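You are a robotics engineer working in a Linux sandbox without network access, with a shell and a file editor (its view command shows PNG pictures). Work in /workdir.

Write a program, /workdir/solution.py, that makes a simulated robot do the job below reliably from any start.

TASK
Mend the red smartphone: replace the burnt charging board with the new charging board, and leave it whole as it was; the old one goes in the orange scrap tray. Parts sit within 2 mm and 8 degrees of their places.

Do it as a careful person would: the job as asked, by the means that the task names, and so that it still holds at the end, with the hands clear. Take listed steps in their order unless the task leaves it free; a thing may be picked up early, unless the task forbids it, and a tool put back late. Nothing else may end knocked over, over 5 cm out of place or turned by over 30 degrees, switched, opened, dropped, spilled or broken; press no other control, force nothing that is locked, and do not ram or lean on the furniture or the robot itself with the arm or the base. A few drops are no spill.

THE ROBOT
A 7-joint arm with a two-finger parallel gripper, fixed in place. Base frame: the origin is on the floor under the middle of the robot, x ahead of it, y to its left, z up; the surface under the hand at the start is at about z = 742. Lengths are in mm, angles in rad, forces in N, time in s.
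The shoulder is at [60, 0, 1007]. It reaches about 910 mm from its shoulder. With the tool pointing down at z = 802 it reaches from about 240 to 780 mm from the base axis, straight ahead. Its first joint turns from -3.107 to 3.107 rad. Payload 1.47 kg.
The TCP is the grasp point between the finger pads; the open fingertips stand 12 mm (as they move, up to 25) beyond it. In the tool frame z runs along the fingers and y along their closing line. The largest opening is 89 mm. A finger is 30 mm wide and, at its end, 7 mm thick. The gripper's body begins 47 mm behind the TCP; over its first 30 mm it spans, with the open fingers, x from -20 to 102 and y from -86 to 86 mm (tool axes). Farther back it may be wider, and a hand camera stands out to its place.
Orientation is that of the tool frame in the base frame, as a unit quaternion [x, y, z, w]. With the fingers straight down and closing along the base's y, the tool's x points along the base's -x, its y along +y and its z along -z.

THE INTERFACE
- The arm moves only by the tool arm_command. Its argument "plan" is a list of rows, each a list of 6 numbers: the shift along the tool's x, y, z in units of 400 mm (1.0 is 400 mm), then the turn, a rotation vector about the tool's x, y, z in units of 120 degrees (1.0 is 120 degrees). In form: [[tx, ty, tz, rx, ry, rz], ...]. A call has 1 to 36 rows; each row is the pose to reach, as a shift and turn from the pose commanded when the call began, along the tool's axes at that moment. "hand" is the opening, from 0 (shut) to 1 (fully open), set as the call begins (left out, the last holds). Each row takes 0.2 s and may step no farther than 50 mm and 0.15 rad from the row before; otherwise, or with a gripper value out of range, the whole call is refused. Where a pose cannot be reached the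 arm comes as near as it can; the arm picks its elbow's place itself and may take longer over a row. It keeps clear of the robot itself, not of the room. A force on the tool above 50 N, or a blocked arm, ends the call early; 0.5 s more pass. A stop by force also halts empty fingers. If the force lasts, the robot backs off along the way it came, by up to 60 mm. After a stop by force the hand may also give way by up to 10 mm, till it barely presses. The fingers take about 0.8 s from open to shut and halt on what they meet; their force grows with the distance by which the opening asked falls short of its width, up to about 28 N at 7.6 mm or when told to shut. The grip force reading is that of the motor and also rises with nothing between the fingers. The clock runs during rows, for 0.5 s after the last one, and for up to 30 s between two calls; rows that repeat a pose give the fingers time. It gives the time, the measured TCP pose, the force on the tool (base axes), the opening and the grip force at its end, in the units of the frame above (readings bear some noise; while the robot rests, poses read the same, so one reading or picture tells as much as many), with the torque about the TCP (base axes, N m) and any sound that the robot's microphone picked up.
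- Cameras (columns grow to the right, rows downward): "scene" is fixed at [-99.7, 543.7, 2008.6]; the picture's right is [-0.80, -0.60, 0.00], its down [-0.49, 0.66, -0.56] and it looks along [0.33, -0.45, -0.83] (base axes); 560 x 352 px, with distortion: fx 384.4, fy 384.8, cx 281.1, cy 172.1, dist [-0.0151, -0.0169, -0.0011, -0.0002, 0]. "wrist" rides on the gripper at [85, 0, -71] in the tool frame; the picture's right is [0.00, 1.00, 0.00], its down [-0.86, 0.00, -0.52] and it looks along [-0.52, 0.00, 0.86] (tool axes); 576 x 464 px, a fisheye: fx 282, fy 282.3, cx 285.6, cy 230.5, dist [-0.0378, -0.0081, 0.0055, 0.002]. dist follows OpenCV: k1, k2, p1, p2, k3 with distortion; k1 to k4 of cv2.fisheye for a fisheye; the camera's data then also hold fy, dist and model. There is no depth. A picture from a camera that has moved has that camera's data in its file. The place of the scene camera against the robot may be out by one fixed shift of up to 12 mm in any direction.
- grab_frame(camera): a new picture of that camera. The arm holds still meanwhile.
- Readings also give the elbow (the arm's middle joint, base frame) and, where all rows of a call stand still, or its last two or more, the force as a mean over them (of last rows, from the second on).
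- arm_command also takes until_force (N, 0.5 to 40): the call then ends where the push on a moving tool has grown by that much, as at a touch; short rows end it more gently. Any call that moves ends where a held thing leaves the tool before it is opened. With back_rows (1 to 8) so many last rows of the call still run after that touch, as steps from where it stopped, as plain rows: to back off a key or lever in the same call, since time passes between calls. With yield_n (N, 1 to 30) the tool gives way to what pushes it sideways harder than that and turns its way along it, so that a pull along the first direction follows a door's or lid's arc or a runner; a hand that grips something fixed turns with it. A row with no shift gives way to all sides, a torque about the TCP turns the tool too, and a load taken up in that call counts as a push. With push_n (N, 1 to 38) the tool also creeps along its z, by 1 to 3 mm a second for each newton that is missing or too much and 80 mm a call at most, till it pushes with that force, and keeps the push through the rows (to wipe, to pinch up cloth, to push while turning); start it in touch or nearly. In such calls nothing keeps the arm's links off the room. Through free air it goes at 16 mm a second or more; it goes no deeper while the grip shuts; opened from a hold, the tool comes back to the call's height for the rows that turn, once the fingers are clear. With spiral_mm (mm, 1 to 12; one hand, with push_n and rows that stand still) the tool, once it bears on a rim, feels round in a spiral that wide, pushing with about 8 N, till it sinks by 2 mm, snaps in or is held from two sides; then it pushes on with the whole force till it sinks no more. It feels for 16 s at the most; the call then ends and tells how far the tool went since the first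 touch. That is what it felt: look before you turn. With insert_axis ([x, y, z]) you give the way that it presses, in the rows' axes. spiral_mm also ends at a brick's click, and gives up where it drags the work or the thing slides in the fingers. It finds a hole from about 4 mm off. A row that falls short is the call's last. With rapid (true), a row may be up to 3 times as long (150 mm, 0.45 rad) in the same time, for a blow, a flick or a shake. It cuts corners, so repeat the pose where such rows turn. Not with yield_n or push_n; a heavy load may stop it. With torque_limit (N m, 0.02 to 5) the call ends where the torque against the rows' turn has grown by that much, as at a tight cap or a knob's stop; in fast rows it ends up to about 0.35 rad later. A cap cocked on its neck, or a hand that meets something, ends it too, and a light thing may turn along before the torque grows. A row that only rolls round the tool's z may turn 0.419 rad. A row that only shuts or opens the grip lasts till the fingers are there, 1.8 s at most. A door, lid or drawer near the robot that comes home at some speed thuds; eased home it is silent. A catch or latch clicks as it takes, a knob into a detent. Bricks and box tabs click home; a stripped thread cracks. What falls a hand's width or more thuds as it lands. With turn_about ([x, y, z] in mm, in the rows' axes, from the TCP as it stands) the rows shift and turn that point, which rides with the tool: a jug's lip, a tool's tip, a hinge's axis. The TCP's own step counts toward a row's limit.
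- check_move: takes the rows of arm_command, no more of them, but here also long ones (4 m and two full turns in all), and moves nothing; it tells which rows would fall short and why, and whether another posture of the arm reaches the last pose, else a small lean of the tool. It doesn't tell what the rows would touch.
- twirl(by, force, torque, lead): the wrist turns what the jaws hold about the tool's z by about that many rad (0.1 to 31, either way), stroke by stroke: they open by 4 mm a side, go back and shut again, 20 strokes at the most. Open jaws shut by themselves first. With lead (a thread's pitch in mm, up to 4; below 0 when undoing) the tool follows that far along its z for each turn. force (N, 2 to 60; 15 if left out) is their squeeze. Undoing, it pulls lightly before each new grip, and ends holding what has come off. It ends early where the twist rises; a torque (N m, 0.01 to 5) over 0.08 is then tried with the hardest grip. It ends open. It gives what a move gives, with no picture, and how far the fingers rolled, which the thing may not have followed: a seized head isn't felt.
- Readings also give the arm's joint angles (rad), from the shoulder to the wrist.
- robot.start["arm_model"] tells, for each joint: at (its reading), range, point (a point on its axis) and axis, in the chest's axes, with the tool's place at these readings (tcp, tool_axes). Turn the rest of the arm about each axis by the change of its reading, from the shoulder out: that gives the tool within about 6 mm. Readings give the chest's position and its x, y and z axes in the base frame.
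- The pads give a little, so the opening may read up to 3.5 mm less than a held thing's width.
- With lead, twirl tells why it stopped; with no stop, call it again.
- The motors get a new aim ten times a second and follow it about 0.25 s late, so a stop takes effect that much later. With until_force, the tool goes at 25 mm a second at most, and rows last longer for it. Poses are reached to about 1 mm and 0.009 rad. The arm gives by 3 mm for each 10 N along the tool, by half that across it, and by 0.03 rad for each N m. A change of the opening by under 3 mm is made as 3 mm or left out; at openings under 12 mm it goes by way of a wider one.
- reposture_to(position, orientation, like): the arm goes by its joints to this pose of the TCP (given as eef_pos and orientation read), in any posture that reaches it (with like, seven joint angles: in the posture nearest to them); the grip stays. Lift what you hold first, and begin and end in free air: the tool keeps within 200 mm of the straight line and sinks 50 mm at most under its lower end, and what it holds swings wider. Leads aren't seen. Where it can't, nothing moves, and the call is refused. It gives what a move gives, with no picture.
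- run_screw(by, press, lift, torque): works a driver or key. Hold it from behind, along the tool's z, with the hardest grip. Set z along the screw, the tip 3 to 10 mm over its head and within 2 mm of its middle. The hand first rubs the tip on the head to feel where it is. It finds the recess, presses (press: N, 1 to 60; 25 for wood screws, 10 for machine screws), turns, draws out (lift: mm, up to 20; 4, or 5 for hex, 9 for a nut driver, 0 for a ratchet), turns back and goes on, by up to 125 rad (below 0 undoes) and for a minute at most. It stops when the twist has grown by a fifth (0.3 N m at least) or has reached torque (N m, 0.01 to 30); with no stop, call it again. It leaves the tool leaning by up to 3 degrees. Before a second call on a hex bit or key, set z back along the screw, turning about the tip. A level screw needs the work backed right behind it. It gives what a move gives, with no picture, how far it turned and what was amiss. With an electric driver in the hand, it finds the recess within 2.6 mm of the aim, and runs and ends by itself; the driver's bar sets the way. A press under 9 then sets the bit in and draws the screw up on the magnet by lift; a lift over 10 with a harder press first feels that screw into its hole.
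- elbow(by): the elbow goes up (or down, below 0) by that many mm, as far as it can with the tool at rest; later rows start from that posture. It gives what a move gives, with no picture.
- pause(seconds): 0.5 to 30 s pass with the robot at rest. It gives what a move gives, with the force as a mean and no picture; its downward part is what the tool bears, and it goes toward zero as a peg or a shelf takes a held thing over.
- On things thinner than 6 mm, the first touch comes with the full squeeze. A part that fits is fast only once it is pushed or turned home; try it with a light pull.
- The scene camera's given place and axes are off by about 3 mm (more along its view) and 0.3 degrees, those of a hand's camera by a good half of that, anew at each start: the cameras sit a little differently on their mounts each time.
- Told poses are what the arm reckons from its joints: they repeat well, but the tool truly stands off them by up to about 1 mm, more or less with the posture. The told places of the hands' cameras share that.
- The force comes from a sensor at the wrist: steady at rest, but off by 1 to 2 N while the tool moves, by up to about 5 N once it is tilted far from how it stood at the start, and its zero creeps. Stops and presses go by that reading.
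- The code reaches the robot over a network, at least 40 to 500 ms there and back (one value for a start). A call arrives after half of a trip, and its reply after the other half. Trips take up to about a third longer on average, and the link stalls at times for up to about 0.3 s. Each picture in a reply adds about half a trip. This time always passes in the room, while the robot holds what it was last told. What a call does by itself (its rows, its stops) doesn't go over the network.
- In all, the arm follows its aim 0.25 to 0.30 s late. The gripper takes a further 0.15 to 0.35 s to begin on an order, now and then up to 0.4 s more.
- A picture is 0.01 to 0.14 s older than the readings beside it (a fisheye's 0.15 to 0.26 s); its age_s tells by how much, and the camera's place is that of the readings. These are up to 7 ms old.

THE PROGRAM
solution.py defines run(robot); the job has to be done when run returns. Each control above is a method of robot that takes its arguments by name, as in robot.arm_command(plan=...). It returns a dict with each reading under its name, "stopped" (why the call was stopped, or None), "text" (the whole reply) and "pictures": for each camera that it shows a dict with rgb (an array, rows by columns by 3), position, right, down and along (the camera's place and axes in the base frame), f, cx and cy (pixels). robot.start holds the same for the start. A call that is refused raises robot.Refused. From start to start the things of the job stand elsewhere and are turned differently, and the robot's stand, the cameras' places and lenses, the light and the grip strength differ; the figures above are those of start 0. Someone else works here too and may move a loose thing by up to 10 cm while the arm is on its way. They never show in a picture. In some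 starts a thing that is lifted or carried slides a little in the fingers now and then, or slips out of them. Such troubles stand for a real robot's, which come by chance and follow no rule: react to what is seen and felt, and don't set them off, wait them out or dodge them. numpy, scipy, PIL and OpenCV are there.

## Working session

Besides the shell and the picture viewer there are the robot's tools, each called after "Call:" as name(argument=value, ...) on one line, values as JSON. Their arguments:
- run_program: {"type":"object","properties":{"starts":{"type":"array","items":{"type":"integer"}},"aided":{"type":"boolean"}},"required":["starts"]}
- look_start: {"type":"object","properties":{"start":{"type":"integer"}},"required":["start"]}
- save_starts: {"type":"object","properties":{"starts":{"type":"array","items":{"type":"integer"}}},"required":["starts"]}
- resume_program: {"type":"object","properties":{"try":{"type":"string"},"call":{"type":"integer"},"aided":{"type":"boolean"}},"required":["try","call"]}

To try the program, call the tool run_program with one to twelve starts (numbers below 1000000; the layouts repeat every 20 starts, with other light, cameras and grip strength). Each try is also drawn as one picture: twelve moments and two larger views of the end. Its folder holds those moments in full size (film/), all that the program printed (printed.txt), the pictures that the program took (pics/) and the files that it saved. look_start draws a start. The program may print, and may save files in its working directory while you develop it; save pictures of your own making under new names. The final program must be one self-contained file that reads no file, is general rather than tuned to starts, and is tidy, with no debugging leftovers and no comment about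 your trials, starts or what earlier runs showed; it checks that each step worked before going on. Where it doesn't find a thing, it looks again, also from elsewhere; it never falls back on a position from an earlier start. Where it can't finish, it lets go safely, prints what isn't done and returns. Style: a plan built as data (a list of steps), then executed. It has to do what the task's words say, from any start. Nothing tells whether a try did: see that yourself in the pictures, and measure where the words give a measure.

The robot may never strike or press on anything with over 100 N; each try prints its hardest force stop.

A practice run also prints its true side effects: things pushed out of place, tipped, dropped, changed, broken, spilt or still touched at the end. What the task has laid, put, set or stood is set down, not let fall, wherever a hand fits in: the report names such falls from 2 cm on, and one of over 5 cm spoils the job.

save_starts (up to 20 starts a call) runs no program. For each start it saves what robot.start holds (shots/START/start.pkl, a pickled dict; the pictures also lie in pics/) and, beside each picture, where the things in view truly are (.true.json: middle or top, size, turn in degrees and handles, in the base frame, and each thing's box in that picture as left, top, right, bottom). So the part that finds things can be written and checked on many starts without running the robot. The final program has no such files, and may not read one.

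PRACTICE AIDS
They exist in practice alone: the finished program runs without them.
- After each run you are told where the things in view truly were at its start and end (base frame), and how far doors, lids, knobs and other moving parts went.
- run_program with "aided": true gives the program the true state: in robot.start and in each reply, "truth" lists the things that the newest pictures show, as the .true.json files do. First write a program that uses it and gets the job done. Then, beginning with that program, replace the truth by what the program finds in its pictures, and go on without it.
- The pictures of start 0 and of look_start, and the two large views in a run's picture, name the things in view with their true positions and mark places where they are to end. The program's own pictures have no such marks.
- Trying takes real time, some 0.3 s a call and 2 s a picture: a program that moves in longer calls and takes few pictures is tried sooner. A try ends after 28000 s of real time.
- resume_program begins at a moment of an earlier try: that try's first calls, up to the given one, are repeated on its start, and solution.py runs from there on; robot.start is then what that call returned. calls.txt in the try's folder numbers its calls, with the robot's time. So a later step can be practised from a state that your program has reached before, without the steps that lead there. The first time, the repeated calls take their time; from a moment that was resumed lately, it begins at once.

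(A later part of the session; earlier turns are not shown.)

```bash
cd /workdir && cat src/b_cam.py src/c_see.py
```

```text
# ---------------------------------------------------------------- pictures

def camera_mount(start):
    """The pose of the hand's camera in the tool frame, as it is told."""
    data = start["pictures"]["wrist"]
    camera = frame(*data["position"])
    camera[:3, :3] = Rotation.from_matrix(np.column_stack([data["right"], data["down"], data["along"]])).as_matrix()
    return inv(told_pose(start)) @ camera


class Picture:
    """A fisheye picture of the hand's camera, taken at a pose of the tool."""

    def __init__(self, data, tool, mount):
        self.data, self.tool, self.mount = data, tool, mount
        self.rgb = np.asarray(data["rgb"], np.float32)

    @property
    def pose(self):
        return self.tool @ self.mount

    def project(self, points):
        pose = self.pose
        local = (np.asarray(points, float) - pose[:3, 3]) @ pose[:3, :3]
        radius = np.maximum(norm(local[..., :2], axis=-1), 1e-9)
        angle = np.arctan2(radius, local[..., 2])
        bent = angle * np.polyval(np.r_[self.data["dist"][3::-1], 1.0], angle ** 2)
        flat = local[..., :2] * (bent / radius)[..., None]
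        return flat * [self.data["f"], self.data["fy"]] + [self.data["cx"], self.data["cy"]]

    def sample(self, image, points):
        pixels = self.project(points).astype(np.float32)
        return cv2.remap(image, pixels[..., 0], pixels[..., 1], cv2.INTER_LINEAR)


def grid(pose, half_x, half_y, cell):
    """Points on a frame's xy plane: columns run along its x, rows along its y."""
    xs, ys = (np.arange(-round(half / cell), round(half / cell) + 1) * cell for half in (half_x, half_y))
    x, y = np.meshgrid(xs, ys)
    return carry(pose, np.dstack([x, y, np.zeros_like(x)]))


# The jig's frame: on the mat, under the middle of the phone, x toward the phone's top.
SCREWS = [((x, y, 10.0), 3.9) for x in (-73.9, 73.9) for y in (-33.05, 33.05)]
SCREWS += [((x, 0.0, 23.4), 2.6) for x in (-69.4, 69.4)]


def find_screw(picture, place, radius):
    """The pixel of a bright screw head near that place, or None."""
    cell = 0.2
    points = grid(frame(*place), 11, 11, cell)
    bright = cv2.GaussianBlur(picture.sample(picture.rgb, points).min(axis=2), (0, 0), 1)
    high, low = bright[30:-30, 30:-30].max(), np.percentile(bright, 40)
    if high < 1.5 * low + 15:
        return None
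    count, labels, stats, _ = cv2.connectedComponentsWithStats(np.uint8(bright > (high + low) / 2))
    for label in range(1, count):
        sides = stats[label, 2:4] * cell
        middle = points[labels == label].mean(axis=0)
        is_round = np.all(abs(sides - 2 * radius) < 1.2) and stats[label, 4] * cell ** 2 > 0.62 * sides.prod()
        if is_round and norm(middle - place) < 6:
            return picture.project(middle)
    return None


def calibrate(pictures, jig):
    """The camera's mount and the jig's pose that fit the screws seen in several pictures."""
    told = pictures[0].mount

    def apply(values):
        for picture in pictures:
            picture.mount = told @ twist(values[:6])
        return jig @ frame(values[6], values[7], 0.0, values[8])

    def residuals(values, sights):
        pose = apply(values)
        misses = [picture.project(carry(pose, screw)) - pixel for picture, screw, pixel in sights]
        return np.concatenate(misses + [values[:3] * 0.15, values[3:6] * 80.0])

    values = np.zeros(9)
    for _ in range(3):
        pose = apply(values)
        sights = [(picture, screw, find_screw(picture, carry(pose, screw), radius))
                  for picture in pictures for screw, radius in SCREWS]
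        sights = [sight for sight in sights if sight[2] is not None]
        if len(sights) < 4:
            break
        values = least_squares(residuals, values, args=(sights,), loss="soft_l1", f_scale=0.4,
                               x_scale=[1, 1, 1, 0.01, 0.01, 0.01, 1, 1, 1]).x
    if len(sights) < 2 * len(pictures) or np.median(abs(residuals(values, sights))) > 0.7:
        raise Trouble("the jig's screws are not where they should be")
    return told @ twist(values[:6]), apply(values)


# ---------------------------------------------------------------- what things look like

GREEN, GREY, BLACK = (70, 125, 85), (135, 130, 122), (45, 44, 44)
WHITE, BEIGE, SLATE = (185, 180, 172), (165, 145, 115), (75, 78, 82)
RED, ORANGE, BLUE = (135, 48, 56), (185, 105, 40), (45, 85, 140)


class Shape:
    """Coloured boxes (x from, to, y from, to, z from, to); the origin is in the middle of the underside."""

    def __init__(self, *boxes):
        spans = np.array([box[:6] for box in boxes], float)
        self.low, self.high = spans[:, 0::2], spans[:, 1::2]
        self.colours = np.array([box[6] for box in boxes], float)
        self.half = np.maximum(-self.low, self.high).max(axis=0)[:2]
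        self.height = self.high[:, 2].max()
        self.corners = np.array([(x, y, 0) for x in (-1, 1) for y in (-1, 1)]) * np.r_[self.half, 0]

    def padded(self, by):
        return Shape((*np.ravel([-self.half - by, self.half + by], "F"), -by, self.height + by, BLACK))

    def back(self):
        """How it looks upside down: a plain block of the size and colour of its first box."""
        x, y, _ = (self.high[0] - self.low[0]) / 2
        return Shape((-x, x, -y, y, 0.0, self.height, self.colours[0]))

    def cast(self, eye, points):
        """For the rays from the eye through the points: whether they hit, and the colour there."""
        with np.errstate(divide="ignore", invalid="ignore"):
            rate = 1.0 / (points - eye)[..., None, :]
            first, second = (self.low - eye) * rate, (self.high - eye) * rate
        enter, leave = np.minimum(first, second), np.maximum(first, second).min(axis=-1)
        depth = enter.max(axis=-1)
        on_top = enter[..., 2] == depth
        depth[(depth > leave) | (leave < 0)] = np.inf
        box = depth.argmin(axis=-1)
        shade = np.where(np.take_along_axis(on_top, box[..., None], -1), 1.0, 0.55)
        return np.isfinite(depth.min(axis=-1)), self.colours[box] * shade

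    def paint(self, eye, points, ground):
        hit, colour = self.cast(eye, points)
        return np.where(hit[..., None], colour, ground)

    def outlines(self):
        """Points along the upper and lower rims of the boxes, and the rims' directions."""
        points, ways = [], []
        for low, high in zip(self.low, self.high):
            for along in (0, 1):
                length = high[along] - low[along]
                count = int(np.clip(length / 1.2, 2, 24))
                for side in (low, high):
                    for z in [high[2]] + [low[2]] * bool(high[2] - low[2] > 0.5):
                        rim = np.tile([side[0], side[1], z], (count, 1))
                        rim[:, along] = low[along] + length * np.linspace(0.15, 0.85, count)
                        points.append(rim)
                        ways.append(np.tile(np.eye(3)[along], (count, 1)))
        return np.vstack(points), np.vstack(ways)


COVER_BOXES = [(-62.7, 62.7, -29.8, 29.8, 0.0, 7.6, RED),
               (43.8, 54.4, 11.0, 21.4, 7.9, 8.0, WHITE),
               (46.0, 52.3, 13.0, 19.4, 8.0, 8.05, BLACK)]
COVER = Shape(*COVER_BOXES)
BOTTOM_COVER = Shape((-12.3, 12.3, -27.5, 27.5, 3.5, 5.0, WHITE),
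                     (-7.9, -0.2, -15.5, 0.1, 5.0, 5.05, GREY),
                     (-4.2, 2.7, 15.0, 22.1, 5.0, 5.05, GREY))
BATTERY = Shape((-24.3, 33.2, -25.0, 25.0, 0.0, 4.5, SLATE),
                (-33.6, -24.3, 6.3, 14.9, 4.4, 4.6, ORANGE),
                (-28.0, -25.7, -4.2, 6.3, 4.3, 4.5, WHITE),
                (-18.0, -9.5, 9.5, 18.5, 4.5, 4.55, GREY))
SPEAKER = Shape((-7.4, 7.4, -9.6, 9.6, 0.0, 3.5, BLACK),
                (-3.4, 5.3, -7.5, 7.5, 3.5, 3.6, WHITE),
                (-7.0, -4.7, -6.9, 6.9, 3.5, 3.6, (190, 70, 65)))


def board_shape(laminate, end_block, socket):
    return Shape((-8.3, 8.3, -25.0, 25.0, 0.0, 1.7, laminate),
                 (-7.9, 7.7, -25.0, -18.5, 1.7, 5.0, end_block),
                 (-7.9, 7.7, 18.5, 25.0, 1.7, 5.0, BLACK),
                 (-7.8, -1.6, 6.3, 14.9, 1.7, 4.6, socket[0]),
                 (4.1, 8.3, 6.4, 15.0, 1.7, 3.4, socket[1]))


NEW_BOARD = board_shape((68, 108, 70), BEIGE, (WHITE, WHITE))
BURNT_BOARD = board_shape((45, 55, 42), (70, 48, 32), ((70, 48, 32), BLACK))
TRAY = Shape((-54.0, 54.0, -41.5, 41.5, 3.0, 19.0, ORANGE))
CLOSED_JIG = Shape((-82.0, 82.0, -41.0, 41.0, 0.0, 9.0, BLACK),
                   (-76.0, 76.0, -15.5, 15.5, 9.0, 22.5, BLUE),
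                   *[(*box[:4], box[4] + 23.0, box[5] + 23.0, box[6]) for box in COVER_BOXES])


class View(Picture):
    """A picture in which the gripper's own pixels are known."""

    def __init__(self, data, tool, mount, opening):
        super().__init__(data, tool, mount)
        self.tips = tool @ frame(z=finger_reach(opening))
        self.hues = hues(self.rgb)
        inner = opening / 2 - 1.0
        boxes = [(-16, 16, inner, inner + 9, -60, 0, BLACK), (-18, 18, inner + 6, inner + 24, -60, -14, BLACK),
                 (-22, 22, inner + 6, 100, -70, -40, BLACK)]
        self.fingers = Shape(*boxes, *[(x0, x1, -y1, -y0, z0, z1, c) for x0, x1, y0, y1, z0, z1, c in boxes])

    def eye(self, pose):
        return carry(inv(pose), self.pose[:3, 3])

    def shows(self, points):
        pixels = self.project(points)
        inside = norm(pixels - [self.data["cx"], self.data["cy"]], axis=-1) < 0.98 * self.data["f"]
        inside &= (pixels[..., 1] > 2) & (pixels[..., 1] < self.data["cy"] + 0.55 * self.data["f"])
        return inside & ~self.fingers.cast(self.eye(self.tips), carry(inv(self.tips), points))[0]


def hues(rgb):
    """Brightness and two hues; the hues weigh more, since shade and sheen leave them alone."""
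    return np.float32(rgb) @ np.float32([[0.2, 1, 0], [0.2, -1, -1], [0.2, 0, 1]])


def tones(rgb):
    """The same on a scale on which exposure and colour cast are mere offsets."""
    return hues(np.log(np.float32(rgb) + 12))


def likeness(view, shape, pose, ground=GREEN):
    """The correlation of the picture with the shape as it would look there, or 0 where it is mostly hidden."""
    cell = max(0.5, shape.half.max() / 50)
    local = grid(frame(z=shape.height), *(shape.half + 3), cell)
    points = carry(pose, local)
    hit, colour = shape.cast(view.eye(pose), local)
    near = cv2.distanceTransform(np.uint8(~hit), cv2.DIST_L2, 3) * cell < 2.5
    shown = view.shows(points) & near
    if shown.sum() < 0.45 * near.sum():
        return 0.0
    expected = cv2.GaussianBlur(np.where(hit[..., None], colour, ground), (0, 0), 1)
    a, b = (tone - tone.mean(axis=0) for tone in (tones(expected)[shown], tones(view.sample(view.rgb, points))[shown]))
    return float((a * b).sum() / (norm(a) * norm(b) + 1e-9))


def search(view, shape, around, radius, turn=180.0, ground=GREEN, margin=3.0):
    """The best few (correlation, pose) of a shape that lies flat within a radius and a turn of a pose."""
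    cell = float(np.clip(shape.half.max() / 30, 0.6, 2.5))
    local = grid(frame(z=shape.height), *(shape.half + margin), cell)
    template = tones(cv2.GaussianBlur(shape.paint(np.array([0.01, 0.01, 1e4]), local, ground), (0, 0), 1))
    reach = radius + norm(shape.half + margin)
    points = grid(around @ frame(z=shape.height), reach, reach, cell)
    image = tones(view.sample(view.rgb, points))
    hidden = cv2.resize(np.float32(~view.shows(points[::3, ::3])), image.shape[1::-1])
    image = np.dstack([image, hidden])
    middle = np.array(image.shape[:2]) // 2
    found = []
    for yaw in np.arange(-turn, turn + 1e-6, 5.0):
        warp = cv2.getRotationMatrix2D(middle.tolist(), yaw, 1.0)
        turned = cv2.warpAffine(image, warp, image.shape[1::-1], borderMode=cv2.BORDER_REPLICATE)
        scores = cv2.matchTemplate(np.ascontiguousarray(turned[..., :3]), template, cv2.TM_CCOEFF_NORMED)
        rows, columns = np.ogrid[:scores.shape[0], :scores.shape[1]]
        x, y = (columns - scores.shape[1] // 2) * cell, (rows - scores.shape[0] // 2) * cell
        covered = cv2.blur(turned[..., 3], template.shape[1::-1])
        top, left = np.array(template.shape[:2]) // 2
        scores[(np.hypot(x, y) > radius) | (covered[top:-top, left:-left] > 0.3)] = 0
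        row, column = np.unravel_index(scores.argmax(), scores.shape)
        found.append((float(scores[row, column]), around @ frame(yaw=yaw) @ frame(x[0, column], y[row, 0])))
    best = []
    for score, pose in sorted(found, key=lambda item: -item[0]):
        if all(np.any(abs(offset(other, pose)) > [8, 8, 8, 1, 1, 0.6]) for _, other in best):
            best.append((score, pose))
    return best[:3]


def edge_scores(view, shape, pose, steps, width, ground):
    """How strongly the picture shows the shape's edges, for each of some small steps from a pose."""
    points, ways = shape.outlines()
    eye = view.eye(pose)
    across = np.cross(ways, points - eye)
    across /= norm(across, axis=1, keepdims=True)
    contrast = hues(shape.paint(eye, points + 0.2 * across, ground) - shape.paint(eye, points - 0.2 * across, ground))
    strength = norm(contrast, axis=1)
    use = (strength > 18) & view.shows(carry(pose, points + across)) & view.shows(carry(pose, points - across))
    if not use.any():
        return np.zeros(len(steps))
    points, across, contrast = points[use], across[use], contrast[use] / np.maximum(strength[use, None], 45)
    pixels = view.project(carry(pose, points))
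    probe = view.project(carry(pose, points + width * across)) - pixels
    probe *= np.maximum(1.0, 0.9 / norm(probe, axis=1, keepdims=True))
    slopes = np.array([view.project(carry(pose @ twist(1e-3 * axis), points)) - pixels for axis in np.eye(6)]) / 1e-3
    moved = pixels + np.tensordot(steps, slopes, 1)
    ahead, behind = (cv2.remap(view.hues, np.float32(moved + sign * probe), None, cv2.INTER_CUBIC) for sign in (1, -1))
    return np.einsum("spc,pc->s", ahead - behind, contrast)


def fit(views, shape, pose, shift=(2.5, 2.5, 0.0), turn=(0.0, 0.0, 4.0), ground=GREEN):
    """The pose near the given one at which the shape's edges lie best on the pictures' edges."""
    random = np.random.default_rng(0)
    spread = np.r_[shift, np.radians(turn)]
    for _ in range(11):
        steps = random.uniform(-1, 1, (400, 6)) * spread
        width = min(0.3 * spread[:3].max(), 1.5)
        scores = sum(edge_scores(view, shape, pose, steps, width, ground) for view in views)
        pose = pose @ twist(steps[np.argsort(scores)[-4:]].mean(axis=0))
        spread = spread * 0.65
    return pose


def measure(views, shape, guess, ground, floor):
    """The (likeness, pose) of a shape that lies flat on a floor or leans above it, in line with a guess."""
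    def merit(pose):
        return np.mean([likeness(view, shape, pose, ground) for view in views])

    ray = (views[0].pose[:3, 3] - guess[:3, 3]) / (views[0].pose[2, 3] - guess[2, 3])
    starts = [frame(*(rise * ray)) @ guess for rise in np.arange(floor - guess[2, 3], 14, 2.0)]
    tilt = np.degrees(np.arctan2(7.0, shape.half[::-1]))
    pose = max((fit(views, shape, start, (2.5, 2.5, 2), (*tilt, 5), ground) for start in sorted(starts, key=merit)[-3:]),
               key=merit)
    flat = fit(views, shape, level(pose, floor), ground=ground)
    pose = flat if merit(flat) > merit(pose) - 0.03 else pose
    pose = max((pose, pose @ frame(yaw=180)), key=merit)
    return merit(pose), pose
```

```bash
cd /workdir && cat src/d_bench.py
```

```text
# ---------------------------------------------------------------- the things of the job

@dataclass
class Part:
    name: str
    face: Shape  # how it looks the right way up
    seat: np.ndarray  # its pose in the jig's frame
    grip: np.ndarray  # the middle of the fingertips' edges, in its own frame
    span: float  # its width between the fingers
    snaps: bool = False
    covers: str = None  # the part that has to be in before it
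    seated: bool = True
    pose: np.ndarray = None  # where it was last seen or left
    spot: np.ndarray = None  # a place on the mat that is kept for it
    held: np.ndarray = None  # its pose in the tool frame while it is in the hand
    square: bool = False  # it is held just as its seat needs it
    overturned: bool = False

    @property
    def shape(self):
        return self.face.back() if self.overturned else self.face

    @property
    def room(self):
        """Half the size of the place that it needs together with the open fingers."""
        pads = carry(self.grip, [(x, y, 0) for x in (-15, 15) for y in (-self.span / 2 - 12, self.span / 2 + 12)])
        return np.maximum(abs(pads[:, :2]).max(axis=0), self.shape.half)


def phone_parts():
    board_seat, board_grip = frame(-49.0, 0.0, 23.3), frame(z=1.4)
    # The speaker is taken with a lean, so that the fingers clear the board's sockets.
    speaker_grip = frame(0.0, 5.9, 2.3, yaw=-90.0, pitch=7.0)
    parts = [Part("battery cover", COVER, frame(0.0, 0.0, 23.0), frame(z=1.7), 60.0, True, "bottom cover"),
             Part("bottom cover", BOTTOM_COVER, frame(-46.6, 0.0, 25.0), frame(z=0.7), 54.7, True, "battery"),
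             Part("battery", BATTERY, frame(-12.0, 0.0, 23.3), frame(4.0, 0.0, 1.4), 50.0, False, "speaker"),
             Part("speaker", SPEAKER, frame(-50.0, -7.0, 25.0), speaker_grip, 14.8, True, "new board"),
             Part("burnt board", BURNT_BOARD, board_seat, board_grip, 50.0),
             Part("new board", NEW_BOARD, board_seat, board_grip, 50.0, seated=False)]
    return {part.name: part for part in parts}


TABLE_Z = 742.0  # roughly; the true height is felt on the phone
PHONE_TOP, FENCE_TOP, TRAY_FLOOR = 31.4, 24.7, 4.0  # above the mat
CLEARANCE = 38.0  # things are carried that high: over the phone, yet low enough for a slip to do no harm
LOOKOUTS = [(440, 340), (480, 100), (220, 500), (440, -200), (200, -450)]
OVERVIEWS = [(-20, -140, -90), (-60, 0, -20), (-40, 70, -90), (30, 40, -20), (-90, -110, -45)]
SCREW_VIEWS = [(-70, 0, 68, 0), (-10, 0, 108, 0), (-50, 0, 70, -90), (-10, -20, 108, -90), (-30, 0, 108, -180),
               (-50, 0, 66, 0)]
MAP_HALF, MAP_CELL = np.array([210.0, 270.0]), 2.0


class Bench:
    """What the robot knows of the workplace, and the ways in which it looks at it."""

    def __init__(self, robot):
        self.robot = robot
        self.arm = Arm(robot)
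        self.mount = camera_mount(robot.start)
        self.parts = phone_parts()
        self.jig = self.tray = None
        self.cells = self.free = self.bare = None  # points on the mat; which are free now, and which ever were

    @property
    def mat(self):
        return self.jig[2, 3]

    @property
    def in_hand(self):
        return next((part for part in self.parts.values() if part.held is not None), None)

    def lying(self, but):
        """The other parts that lie about loose."""
        return [part for part in self.parts.values() if part is not but and part.pose is not None and not part.seated]

    # ---- getting about

    def clear(self, tool):
        """Whether the hand keeps off the tall instruments beside the mat and the leaflet behind it."""
        local = inv(self.jig) @ tool
        hand = grid(local @ frame(z=25), 16, 64, 8), grid(local @ frame(41, 0, -47), 63, 90, 9)
        x, y, z = np.vstack([points.reshape(-1, 3) for points in hand]).T
        return not np.any((x > 168 + 0.3 * z) | ((x > 65) & (y < -219) & (z < 108)))

    def either_way(self, tool):
        """The tool's pose or its half turn, which grips alike, or None; the camera keeps to the robot's side."""
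        poses = sorted((tool, tool @ frame(yaw=180)), key=lambda pose: abs(wrap(heading(pose) + 40)))
        return next((pose for pose in poses if reachable(pose) and self.clear(pose)), None)

    def travel(self, goal, height=0.0, opening=None):
        """Rises, then goes over to above a pose: to that height above the mat, or as low as is safe."""
        arm, part = self.arm, self.in_hand
        hang = max(26.0, carry(part.held, part.shape.corners)[:, 2].max() if part else 0.0)
        low = self.mat + CLEARANCE + hang
        if arm.aim[2, 3] < low - 1:
            arm.move(at_height(arm.aim, low), step=12)
        arm.move(drawn_in(at_height(goal, max(low, self.mat + height))), step=22 if part else 40, rest=1,
                 opening=opening)

    def look(self, pose=None):
        if pose is not None:
            self.arm.move(drawn_in(pose), rest=1)
        data = self.robot.grab_frame(camera="wrist")["pictures"]["wrist"]
        view = View(data, self.arm.pose, self.mount, self.arm.width)
        if self.free is not None:
            self.note_free_mat(view)
        return view

    def look_at(self, place, yaw=0.0, beyond=35.0, height=75.0):
        """A picture of a place that is clear of the fingers."""
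        yaw = yaw if abs(wrist_turn(frame(*place[:3, 3], yaw))) < 160 else bearing(place) - 25
        tool = frame(*place[:2, 3], self.mat + 64, yaw) @ frame(beyond) @ DOWN
        while not self.clear(tool):
            tool[:2, 3] += 0.1 * (self.jig[:2, 3] - tool[:2, 3])
        self.travel(tool, 0.0 if self.in_hand else height)
        return self.look()

    def overviews(self):
        """Pictures of the mat, one after the other, each from elsewhere; a held part is kept low."""
        height, pitch = (0.0, 0.0) if self.in_hand else (180.0, 12.0)
        for x, y, yaw in OVERVIEWS:
            self.travel(self.jig @ frame(x, y, 0.0, yaw, pitch) @ DOWN, height)
            yield self.look()

    # ---- free places on the mat

    def note_free_mat(self, view):
        ray = self.cells - view.pose[:3, 3]
        shown = view.shows(self.cells) & (norm(ray[..., :2], axis=-1) < -1.1 * ray[..., 2])
        part = self.in_hand
        if part:
            pose = view.tool @ part.held
            shown &= ~part.shape.padded(5).cast(view.eye(pose), carry(inv(pose), self.cells))[0]
        red, green, blue = np.moveaxis(view.sample(cv2.blur(view.rgb, (2, 2)), self.cells), -1, 0)
        self.free[shown] = (green > 1.15 * np.maximum(red, blue))[shown]
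        self.bare |= self.free

    def room_for(self, part, yaw):
        """For each cell of the mat, how much bare mat would be left round the part, so turned, and the fingers."""
        hidden = part.held is None and inside(self.cells, part.pose, part.shape.half + 12)
        free = cv2.medianBlur(np.uint8(self.free | (self.bare & hidden)), 3)
        for other in self.parts.values():
            place = other.spot if other.seated else other.pose
            if other is not part and place is not None:
                free[inside(self.cells, place, other.room)] = 0
        reach = norm(part.room)
        kernel = inside(grid(np.eye(4), reach, reach, MAP_CELL), frame(yaw=yaw - heading(self.jig)), part.room)
        return cv2.distanceTransform(cv2.erode(free, np.uint8(kernel), borderValue=0), cv2.DIST_L2, 5) * MAP_CELL

    def has_room(self, part, spot):
        cell = norm(self.cells - spot[:3, 3], axis=-1).argmin()
        return self.room_for(part, heading(spot)).flat[cell] >= 3

    def free_spot(self, part, suits=lambda spot: True, near=None, turns=range(-180, 180, 30), ample=16):
        """A suitable pose on bare mat: near a place, little turned, and with room to spare up to what is ample."""
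        near = self.jig @ frame(-40) if near is None else near
        yaws = heading(self.jig) + np.array(turns, float)
        cells = self.cells[::2, ::2]
        room = np.array([self.room_for(part, yaw)[::2, ::2] for yaw in yaws])
        cost = norm(cells - near[:3, 3], axis=-1) - 6 * np.minimum(room, ample) + 0.6 * np.abs(turns)[:, None, None]
        for index in np.argsort(np.where(room >= 4, cost, np.inf), axis=None)[:np.sum(room >= 4)]:
            turn, row, column = np.unravel_index(index, cost.shape)
            spot = frame(*cells[row, column], yaws[turn])
            tool = raised(spot @ part.grip @ DOWN, 22)
            if overreach(tool) < -22 and self.either_way(tool) is not None and suits(spot):
                return spot
        raise Trouble("there is no free place on the mat")

    # ---- finding the phone and the tray

    def sight_jig(self):
        """The rough pose of the jig, in which the phone's top points away from the robot, and pictures of it."""
        for index, (x, y) in enumerate(LOOKOUTS):
            lookout = frame(x, y, TABLE_Z + 270, min(0.0, bearing(frame(x, y)) - 25), 15) @ DOWN
            if index == 0:
                self.arm.reposture(lookout)
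            far = self.look(lookout)
            score, jig = search(far, CLOSED_JIG, frame(x + 40, y, TABLE_Z), 260, 85, margin=10)[0]
            if score > 0.6:
                near = self.look(frame(*jig[:3, 3]) @ frame(-50, 0, 190, -10, 10) @ DOWN)
                score, jig = search(near, CLOSED_JIG, jig, 30, 20, margin=10)[0]
                if score > 0.65:
                    return jig, [far, near]
        raise Lost("the red phone is nowhere to be seen")

    def find_jig(self):
        """Finds the closed phone, feels its height and calibrates the camera on the jig's screws."""
        arm = self.arm
        jig, overviews = self.sight_jig()
        arm.move(jig @ frame(-20, 0, PHONE_TOP + 50) @ DOWN, opening=15, rest=1)
        if not arm.touch(45):
            raise Trouble("the phone can't be felt")
        self.jig = at_height(jig, arm.lowest - PHONE_TOP)
        self.travel(arm.aim, 80, opening=FULL_OPENING)
        views = [self.look(self.jig @ frame(*pose) @ DOWN) for pose in SCREW_VIEWS]
        self.mount, self.jig = calibrate(views, fit(views, CLOSED_JIG, self.jig, (5, 5, 0), (0, 0, 4)))
        for part in self.parts.values():
            part.pose = self.jig @ part.seat if part.seated else None
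        self.cells = grid(self.jig, *MAP_HALF, MAP_CELL)
        self.free, self.bare = np.zeros((2, *self.cells.shape[:2]), bool)
        for view in overviews:
            view.mount = self.mount
            self.note_free_mat(view)

    def find_tray(self):
        """Looks for the tray from close by, and all over the mat if it is not where it was."""
        def guesses():
            if self.tray is not None:
                yield self.tray
            for view in self.overviews():
                score, pose = search(view, TRAY, self.jig, 250, 90, margin=8)[0]
                if score > 0.6:
                    yield pose

        for pose in guesses():
            for radius in (110, 30):
                view = self.look_at(pose, beyond=50)
                last, (score, pose) = pose, search(view, TRAY, pose, radius, 90, margin=8)[0]
                if score < 0.6:
                    break
                if norm(offset(last, pose)[:3]) < 25:
                    self.tray = fit([view], TRAY, pose, (7, 7, 0), (0, 0, 6))
                    return
        raise Lost("the scrap tray is nowhere to be seen")

    # ---- finding parts

    def in_tray(self, pose):
        return self.tray is not None and within(pose, self.tray, TRAY.half - 5)

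    def on_jig(self, pose):
        return within(pose, self.jig, CLOSED_JIG.half)

    def ground_at(self, pose):
        return GREY if self.on_jig(pose) else ORANGE if self.in_tray(pose) else GREEN

    def at_seat(self, part, shift, turn):
        miss = offset(self.jig @ part.seat, part.pose)
        return norm(miss[:3]) < shift and norm(miss[3:]) < np.radians(turn) and not part.overturned

    def confirm(self, part, pose):
        """Looks whether the part lies flat about where it was left; gives its pose or None."""
        view = self.look_at(pose, heading(pose @ part.grip), beyond=10, height=0)
        ground = self.ground_at(pose)
        found = fit([view], part.shape, search(view, part.shape, pose, 8, 10, ground)[0][1], ground=ground)
        face, back = (likeness(view, shape, found, ground) for shape in (part.face, part.face.back()))
        likely = (back if part.overturned else face) > (0.5 if ground == GREY else 0.65)
        likely &= ground != GREEN or (back > face) == part.overturned
        return found if likely and norm(offset(pose, found)[:3]) < 5 else None

    def examine(self, part, guess):
        """Measures the whole pose of a part that lies anyhow near a guess, from two sides; gives it or None."""
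        ground, shapes = self.ground_at(guess), (part.face, part.face.back())
        first = self.look_at(guess)
        guesses = [search(first, shape, guess, 25, ground=ground)[0] for shape in shapes]
        score, guess = max(guesses, key=lambda item: item[0])
        if score < 0.4:
            return None
        views = [first, self.look_at(guess, -90)]
        floor = self.mat + (TRAY_FLOOR if ground == ORANGE else 0.0)
        (face, upright), (back, overturned) = (measure(views, shape, guess, ground, floor)
                                               for shape, (_, guess) in zip(shapes, guesses))
        if face < 0.55 and back < 0.7:
            return None
        part.overturned = back > max(face, 0.7)
        return overturned if part.overturned else upright

    def sightings(self, part, view, around, radius):
        """Where a picture seems to show the part: on the mat, in the tray or on the phone; the likeliest first."""
        places = [(level(around, self.mat), radius, GREEN)]
        looks = [(part.face, 0.0)]
        if part.pose is not None:
            places += [(raised(self.tray, TRAY_FLOOR), 50, ORANGE), (raised(self.jig, FENCE_TOP), 75, GREY)]
            looks += [(part.face.back(), 0.15)]
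        found = [(score - doubt, pose) for place, reach, ground in places for shape, doubt in looks
                 for score, pose in search(view, shape, place, reach, ground=ground)
                 if ground != GREY or within(pose, self.jig, (75, 32))]
        taken, poses = [other.pose for other in self.lying(but=part)], []
        for score, pose in sorted(found, key=lambda item: -item[0]):
            if score > 0.46 and not any(within(pose, other, 6) for other in taken + poses):
                poses.append(pose)
        return poses[:3]

    def find(self, part):
        """Brings the pose of a part up to date; it is sought all over the mat if it has gone."""
        def attempts():
            if part.pose is not None:
                if lean(part.pose) < 1:
                    yield self.confirm(part, part.pose)
                for guess in self.sightings(part, self.look_at(part.pose, height=110), part.pose, 115):
                    yield self.examine(part, guess)
            for view in self.overviews():
                for guess in self.sightings(part, view, self.jig, 260):
                    yield self.examine(part, guess)

        pose = next((pose for pose in attempts() if pose is not None), None)
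        if pose is None:
            raise Lost(f"the {part.name} is nowhere to be seen")
        part.pose = pose
        part.seated = self.at_seat(part, 3.0 if part.snaps else 1.8, 5)
```

```bash
cd /workdir && cat src/e_job.py
```

```text
# ---------------------------------------------------------------- taking hold

def tool_for(pose, grip, span):
    """The TCP's pose at which the shut fingers hold a part in that grip."""
    return pose @ grip @ DOWN @ frame(z=-finger_reach(span))


def shut_on(bench, part, pose, span, slack=1.5):
    """Shuts the fingers with their full squeeze, and tells whether they hold something of the part's width."""
    arm = bench.arm
    arm.jaws(span - 9)
    if abs(arm.width - span) > slack:
        return False
    part.held, part.seated, arm.load = inv(arm.pose) @ pose, False, arm.width
    return True


def let_go(bench, part):
    arm = bench.arm
    part.pose, part.held = arm.pose @ part.held, None
    arm.jaws(arm.width + 7)
    arm.drive(raised(arm.aim, 12), step=4)


def take_out(bench, part):
    """Grips a part in the phone just above the fences round it, and draws it off its catch."""
    arm = bench.arm
    part.pose = level(part.pose, bench.mat + part.seat[2, 3])
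    tool = tool_for(part.pose, part.grip, part.span)
    bench.travel(tool, opening=part.span + 8)
    arm.move(raised(tool, 8))
    rise = 0.0
    for _ in range(3):
        arm.settle(raised(tool, rise))
        if shut_on(bench, part, part.pose, part.span):
            part.square, part.spot = False, None
            arm.drive(raised(arm.aim, 18), step=1.5 if part.snaps else 3)
            return
        rise += 0.6 if arm.width > part.span else -0.5  # they met the fence, or they passed over the part
        arm.jaws(part.span + 8)
    raise Trouble("the fingers find no hold on it")


def grips(part):
    """Ways to take a loose part, as (grip, width): its own first, then others for where that has no room."""
    yield part.grip, part.span
    low, high = part.shape.low[0], part.shape.high[0]
    upright = frame(*(low + high)[:2] / 2, 0.3, heading(part.grip))
    length = abs(upright[:2, 0]) @ (high - low)[:2]
    for shift in (0, 9, -9):
        yield upright @ frame(shift), part.span
    if length < FULL_OPENING - 10:
        for shift in (12, -12, 0):
            yield upright @ frame(yaw=90) @ frame(shift), length


def draw_clear(bench, part):
    """Slides a part out into the open under the tips of the shut fingers; tells whether it came along."""
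    arm, start = bench.arm, part.pose
    goal = bench.tray
    if not bench.in_tray(start):
        goal = bench.free_spot(part, lambda spot: not within(spot, start, 10), near=start,
                               turns=[heading(start) - heading(bench.jig)], ample=8)
    x, y, _ = goal[:3, 3] - start[:3, 3]
    top = start @ frame(z=part.shape.height)
    for turn in (0, 45, -45, 90):
        # Only the trailing end of the fingertips bears on the part, so that they keep off what it lies against.
        tips = frame(*top[:3, 3], np.degrees(np.arctan2(y, x)) + turn) @ frame(11)
        tool = bench.either_way(tool_for(tips, np.eye(4), 0))
        if tool is None:
            continue
        bench.travel(tool, opening=0)
        if arm.touch(arm.lowest - top[2, 3] + 5) and arm.lowest < top[2, 3] + 4:
            arm.slide(frame(x, y) @ arm.aim)
            bench.travel(arm.aim, opening=part.span + 8)
            part.pose = level(frame(x, y) @ start, bench.mat)
            bench.find(part)
            return not within(part.pose, start, 4)
    return False


def lies_flat(bench, part):
    return part.pose[2, 3] < bench.mat + TRAY_FLOOR + 0.3 and lean(part.pose) < 1


def try_grips(bench, part):
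    """Feels down beside a loose part in one way after another, and lifts it; tells whether one had room."""
    arm, flat = bench.arm, lies_flat(bench, part)
    floor = max(carry(part.pose, part.shape.corners)[:, 2].min(), bench.mat)
    for grip, span in grips(part):
        own = grip is part.grip
        tool = bench.either_way(tool_for(level(part.pose, floor), grip, span))
        if tool is None or (own and not flat):
            continue
        bench.travel(tool, floor - bench.mat + 45, opening=span + (5 if flat else 9))
        arm.lower(arm.lowest - part.pose[2, 3] - part.shape.height - 5)
        touched = arm.touch(arm.lowest - floor + (3 if flat else -1 if bench.on_jig(part.pose) else 0))
        if arm.lowest > floor + (1.2 if flat else 2.2):
            continue
        pose = part.pose
        if flat:
            pose = at_height(pose, arm.lowest)
            arm.settle(raised(tool, arm.lowest - floor))
        elif touched:
            arm.drive(raised(arm.aim, 2.5))
        if not shut_on(bench, part, pose, span, 1.5 if own else 4.0):
            raise Trouble("the fingers missed it")
        part.square = own
        arm.drive(raised(arm.aim, 15), step=4)
        return True
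    return False


def pick_up(bench, part):
    """Takes a loose part from where it was last seen; one that leans or is hemmed in is drawn clear first."""
    on_phone = within(part.pose, bench.jig, COVER.half) and part.pose[2, 3] > bench.mat + 18
    if not (on_phone or lies_flat(bench, part)) and draw_clear(bench, part):
        raise Trouble("it leaned on something and was drawn clear")
    if not try_grips(bench, part):
        draw_clear(bench, part)
        raise Trouble("the fingers had no room round it")


# ---------------------------------------------------------------- setting down

def set_down(bench, part, pose, leeway):
    """Lowers the held part until it bears and lets go; gives False if it bears too high."""
    arm = bench.arm
    tool = pose @ inv(part.held)
    arm.move(at_height(tool, arm.aim[2, 3]))
    arm.lower(arm.aim[2, 3] - tool[2, 3] - 8)
    arm.touch(arm.aim[2, 3] - tool[2, 3] + 6)
    if arm.pose[2, 3] > tool[2, 3] + leeway:
        return False
    arm.ease()
    let_go(bench, part)
    return True


def resting_pose(bench, part, place):
    """The pose at which the held part meets a place, with the lean that it has in the hand."""
    now = bench.arm.aim @ part.held
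    pose = frame(yaw=heading(place) - heading(now)) @ now
    pose[:3, 3] = place[:3, 3] + (0, 0, pose[2, 3] - carry(pose, part.shape.corners)[:, 2].min())
    return pose


def lay_aside(bench, part, suits=lambda spot: True):
    """Sets the held part down on a bare spot of the mat."""
    def in_reach(spot):
        tool = resting_pose(bench, part, spot) @ inv(part.held)
        return reachable(tool) and bench.clear(tool) and suits(spot)

    for attempt in range(6):
        spot = bench.free_spot(part, in_reach)
        pose = resting_pose(bench, part, spot)
        bench.travel(pose @ inv(part.held))
        bench.look()
        if bench.has_room(part, spot):
            if set_down(bench, part, pose, 3.0 + attempt):
                part.pose = level(part.pose, bench.mat)
                bench.find(part)
                return
            bench.free[norm(bench.cells - spot[:3, 3], axis=-1) < 25] = False
    raise Trouble("it can't be set down")


def scrap(bench, part):
    """Sets the held part down in the tray; if it can be, in the middle and with the fingers along the tray."""
    arm = bench.arm
    bench.find_tray()
    tools = (bench.either_way(bench.tray @ frame(shift, 0, 28, 90 + turn) @ DOWN)
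             for turn in (0, 20, -20, 45, -45, 70, -70, 90) for shift in (0, -8, 8))
    tool = next((tool for tool in tools if tool is not None), None)
    if tool is None:
        raise Trouble("the tray is out of reach")
    turn = heading(tool) - heading(arm.aim)
    pose = resting_pose(bench, part, frame(*tool[:2, 3], bench.mat + TRAY_FLOOR, heading(arm.aim @ part.held) + turn))
    bench.travel(pose @ inv(part.held))
    if not set_down(bench, part, pose, 8.0):
        raise Trouble("the way into the tray is blocked")
    part.pose = level(part.pose, bench.mat + TRAY_FLOOR)
    if not is_scrapped(bench, part):
        raise Trouble("it is not in the tray")


def is_scrapped(bench, part):
    """Looks whether the part lies down in the tray."""
    bench.find_tray()
    bench.find(part)
    corners = carry(part.pose, part.shape.corners)
    return inside(corners, bench.tray, TRAY.half).all() and part.pose[2, 3] < bench.mat + TRAY_FLOOR + 7


# ---------------------------------------------------------------- turning over

def swing(part, pose):
    """For a part at a pose: a frame that points the way it will tip, and the hand's poses to take and to stand it."""
    way = max((level(pose @ part.grip, pose[2, 3]) @ frame(yaw=turn) for turn in (0, 180)),
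              key=lambda way: abs(wrap(heading(way) - bearing(way))))
    way[:3, 3] = pose[:3, 3]
    length = 2 * abs(part.grip[:2, 0]) @ part.shape.half
    # A corner of the pads takes the part so near its edge that the other edge will reach down to the mat.
    corner = way @ frame(length / 2 - np.clip(length - 15, 2.5, 8))
    take = tool_for(corner, frame(pitch=60) @ frame(-15), part.span)
    stand = tool_for(way, frame(yaw=180, pitch=-32) @ frame(15), part.span)
    return way, take, stand


def can_swing(bench, part, pose):
    """Whether the leaning hand has room there, between the part and the robot."""
    way, take, stand = swing(part, pose)
    under_hand = np.vstack([grid(way @ frame(x), half_x, half_y, 10).reshape(-1, 3)
                            for x, half_x, half_y in ((62, 70, 80), (-26, 20, 20))])
    return (abs(wrap(heading(way) - bearing(way))) > 125 and norm((pose[:3, 3] - SHOULDER)[:2]) > 530
            and all(reachable(tool) and bench.clear(tool) for tool in (take, stand))
            and not inside(under_hand, bench.jig, CLOSED_JIG.half).any()
            and not inside(under_hand, bench.tray, TRAY.half + 5).any())


def turn_over(bench, part):
    """Lays the held part in the open, takes it with the hand leaning far back, stands it on edge and tips it over."""
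    arm = bench.arm
    lay_aside(bench, part, lambda spot: can_swing(bench, part, spot))
    if not part.overturned:
        raise Trouble("it lies the right way up after all")
    way, take, stand = swing(part, part.pose)
    bench.travel(way @ DOWN, opening=part.span + 8)
    bench.travel(take)
    arm.lower(arm.lowest - bench.mat - 10)
    if not arm.touch(14) or arm.lowest > bench.mat + 1.5:
        raise Trouble("the leaning hand has no room")
    arm.settle(raised(take, arm.lowest - bench.mat + 0.2))
    if not shut_on(bench, part, part.pose, part.span):
        raise Trouble("the fingers missed it")
    bench.travel(way @ DOWN)
    bench.travel(way @ frame(yaw=180) @ DOWN)
    bench.travel(stand)
    arm.touch(arm.lowest - bench.mat + 3)
    arm.ease()
    let_go(bench, part)
    behind = tool_for(frame(*part.pose[:2, 3], bench.mat + 9, heading(stand)), frame(28), 0)
    bench.travel(behind, opening=0)
    arm.lower(arm.aim[2, 3] - behind[2, 3])
    arm.drive(behind @ frame(22), step=3, until_force=5)
    raise Trouble("it lay upside down and was tipped over")


# ---------------------------------------------------------------- putting back

def slide_in_hand(bench, part):
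    """How far a picture shows the held part to have slid along the pads."""
    view = bench.look()
    seen = fit([view], part.shape, view.tool @ part.held, (3.5, 1.0, 0), (0, 0, 1), GREY)
    return offset(view.tool, seen)[0] - part.held[0, 3]


def feel_in(arm, tool, gap):
    """Lowers the held part with a light push, and circles until it is within that gap of its depth."""
    pushed = pressing(tool, 1.2)
    arm.drive(pushed, rest=2)
    for yaw in (0.0, 0.7, -0.7):
        for radius in (0.8, 1.4):
            if arm.pose[2, 3] - tool[2, 3] < gap:
                return True
            ring = [frame(radius * np.cos(turn), radius * np.sin(turn)) @ pushed @ frame(yaw=yaw)
                    for turn in np.radians(np.arange(0, 361, 30))]
            arm.drive(*ring, pushed, rest=2)
    return arm.pose[2, 3] - tool[2, 3] < gap


def push_home(arm, idle, most):
    """Pushes straight down, step by step, until the catch takes or gives way, or the push is that hard."""
    for _ in range(20):
        push, height = arm.force - idle, arm.pose[2, 3]
        if arm.latched or push[2] > most:
            break
        arm.drive(frame(0.08 * push[0], 0.08 * push[1]) @ pressing(arm.aim, 2.0), rest=2)
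        if height - arm.pose[2, 3] > 0.55 and arm.load is not None:
            break
    arm.ease()


def press_on(bench, part):
    """Presses a part home with the tips of the shut fingers."""
    arm = bench.arm
    tool = bench.jig @ part.seat @ frame(z=part.shape.height + finger_reach(0)) @ DOWN
    bench.travel(tool, opening=0)
    arm.settle(raised(tool, 7), upright=0.6)
    idle = arm.force
    if arm.touch(10) and arm.pose[2, 3] < tool[2, 3] + 3:
        push_home(arm, idle, 40)
    bench.travel(tool, opening=part.span + 8)


def refit(bench, part):
    """Puts the held part into its seat; if that fails, the part is laid aside to be taken anew."""
    arm = bench.arm
    seat = bench.jig @ part.seat
    if part.square:
        # Shutting has centred the part between the fingers and turned it square to them.
        held = inv(tool_for(np.eye(4), part.grip, part.span))
        held = min((held, frame(yaw=180) @ held), key=lambda pose: norm(offset(pose, part.held)[3:]))
        held[[0, 2], 3] = part.held[[0, 2], 3]
        part.held, tool = held, seat @ inv(held)
        bench.travel(tool)
        arm.settle(raised(tool, 9), upright=0.6)
        if abs(slide_in_hand(bench, part)) < 1.5:
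            arm.sounds, idle = "", arm.force
            if feel_in(arm, tool, 2.4 if part.snaps else 0.85):
                push_home(arm, idle, 30 if part.snaps else 0)
                let_go(bench, part)
                part.pose = seat
                if part.snaps and not arm.latched:
                    press_on(bench, part)
                bench.find(part)
                if part.seated and (arm.latched or not part.snaps):
                    return
                raise Trouble("it does not sit in its place")
            arm.drive(raised(tool, 12), step=3)
    lay_aside(bench, part)
    raise Trouble("it has to be taken anew")


# ---------------------------------------------------------------- the job

def recover(bench, part):
    """After a mishap: gets the hand up and clear, and notes where a lost part should be sought."""
    arm = bench.arm
    if part.held is not None and arm.load is None:
        pose, seat = arm.pose @ part.held, bench.jig @ part.seat
        part.pose, part.held = seat if within(pose, seat, 4) else level(pose, bench.mat), None
    if part.held is None:
        part.seated = False
        arm.jaws(max(arm.width, part.span + 8))
    bench.travel(arm.aim)
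    if lean(arm.aim @ DOWN) > 15:
        bench.travel(level(arm.aim) @ DOWN)


def check_beneath(bench, part):
    """Makes sure that the part which this one will cover is still in its place."""
    beneath = bench.parts.get(part.covers)
    if beneath and not bench.on_jig(part.pose):
        bench.find(beneath)
        if not beneath.seated:
            put_in(bench, beneath)


def move_part(bench, part, deliver):
    """Takes a part and delivers it; after a mishap it is sought and taken anew."""
    for attempt in range(14):
        try:
            if attempt:
                recover(bench, part)
            if part.held is None:
                if attempt and deliver is refit:
                    check_beneath(bench, part)
                if not part.seated:
                    if deliver is not scrap:
                        bench.find(part)
                    elif is_scrapped(bench, part):
                        return
                (take_out if bench.at_seat(part, 5, 10) else pick_up)(bench, part)
            (turn_over if part.overturned and deliver is not scrap else deliver)(bench, part)
            return
        except Lost:
            raise
        except Trouble as trouble:
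            print(f"The {part.name}: {trouble}.")
    raise Trouble(f"the {part.name} could not be moved")


def survey(bench, new_board):
    bench.find_jig()
    bench.find(new_board)
    bench.find_tray()


def keep_room_for(bench, part):
    part.spot = bench.free_spot(part)


def take_off(bench, part):
    move_part(bench, part, lay_aside)


def throw_out(bench, part):
    move_part(bench, part, scrap)


def put_in(bench, part):
    move_part(bench, part, refit)


def stand_clear(bench):
    """Sets down what is still held, and raises the empty hand."""
    part = bench.in_hand
    if part:
        try:
            lay_aside(bench, part)
        except Trouble:
            bench.arm.touch(60)
    if bench.in_hand:
        let_go(bench, part)
    if bench.jig is not None:
        bench.travel(bench.arm.aim, 150)


PLAN = [(survey, "new board"),
        (take_off, "battery cover"),
        (keep_room_for, "battery"),
        (take_off, "bottom cover"),
        (take_off, "battery"),
        (take_off, "speaker"),
        (throw_out, "burnt board"),
        (put_in, "new board"),
        (put_in, "speaker"),
        (put_in, "battery"),
        (put_in, "bottom cover"),
        (put_in, "battery cover"),
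        (throw_out, "burnt board")]  # does nothing while the board is still in the tray


def run(robot):
    bench = Bench(robot)
    for index, (action, name) in enumerate(PLAN):
        try:
            action(bench, bench.parts[name])
        except Trouble as trouble:
            left = "; ".join(f"{step.__name__.replace('_', ' ')}: {thing}" for step, thing in PLAN[index:])
            print(f"Stopped, since {trouble}. Not done: {left}.")
            break
    else:
        print("The phone is whole again with the new charging board, and the burnt one lies in the scrap tray.")
    try:
        stand_clear(bench)
    except Trouble as trouble:
        print(f"The hand could not be raised: {trouble}.")
```

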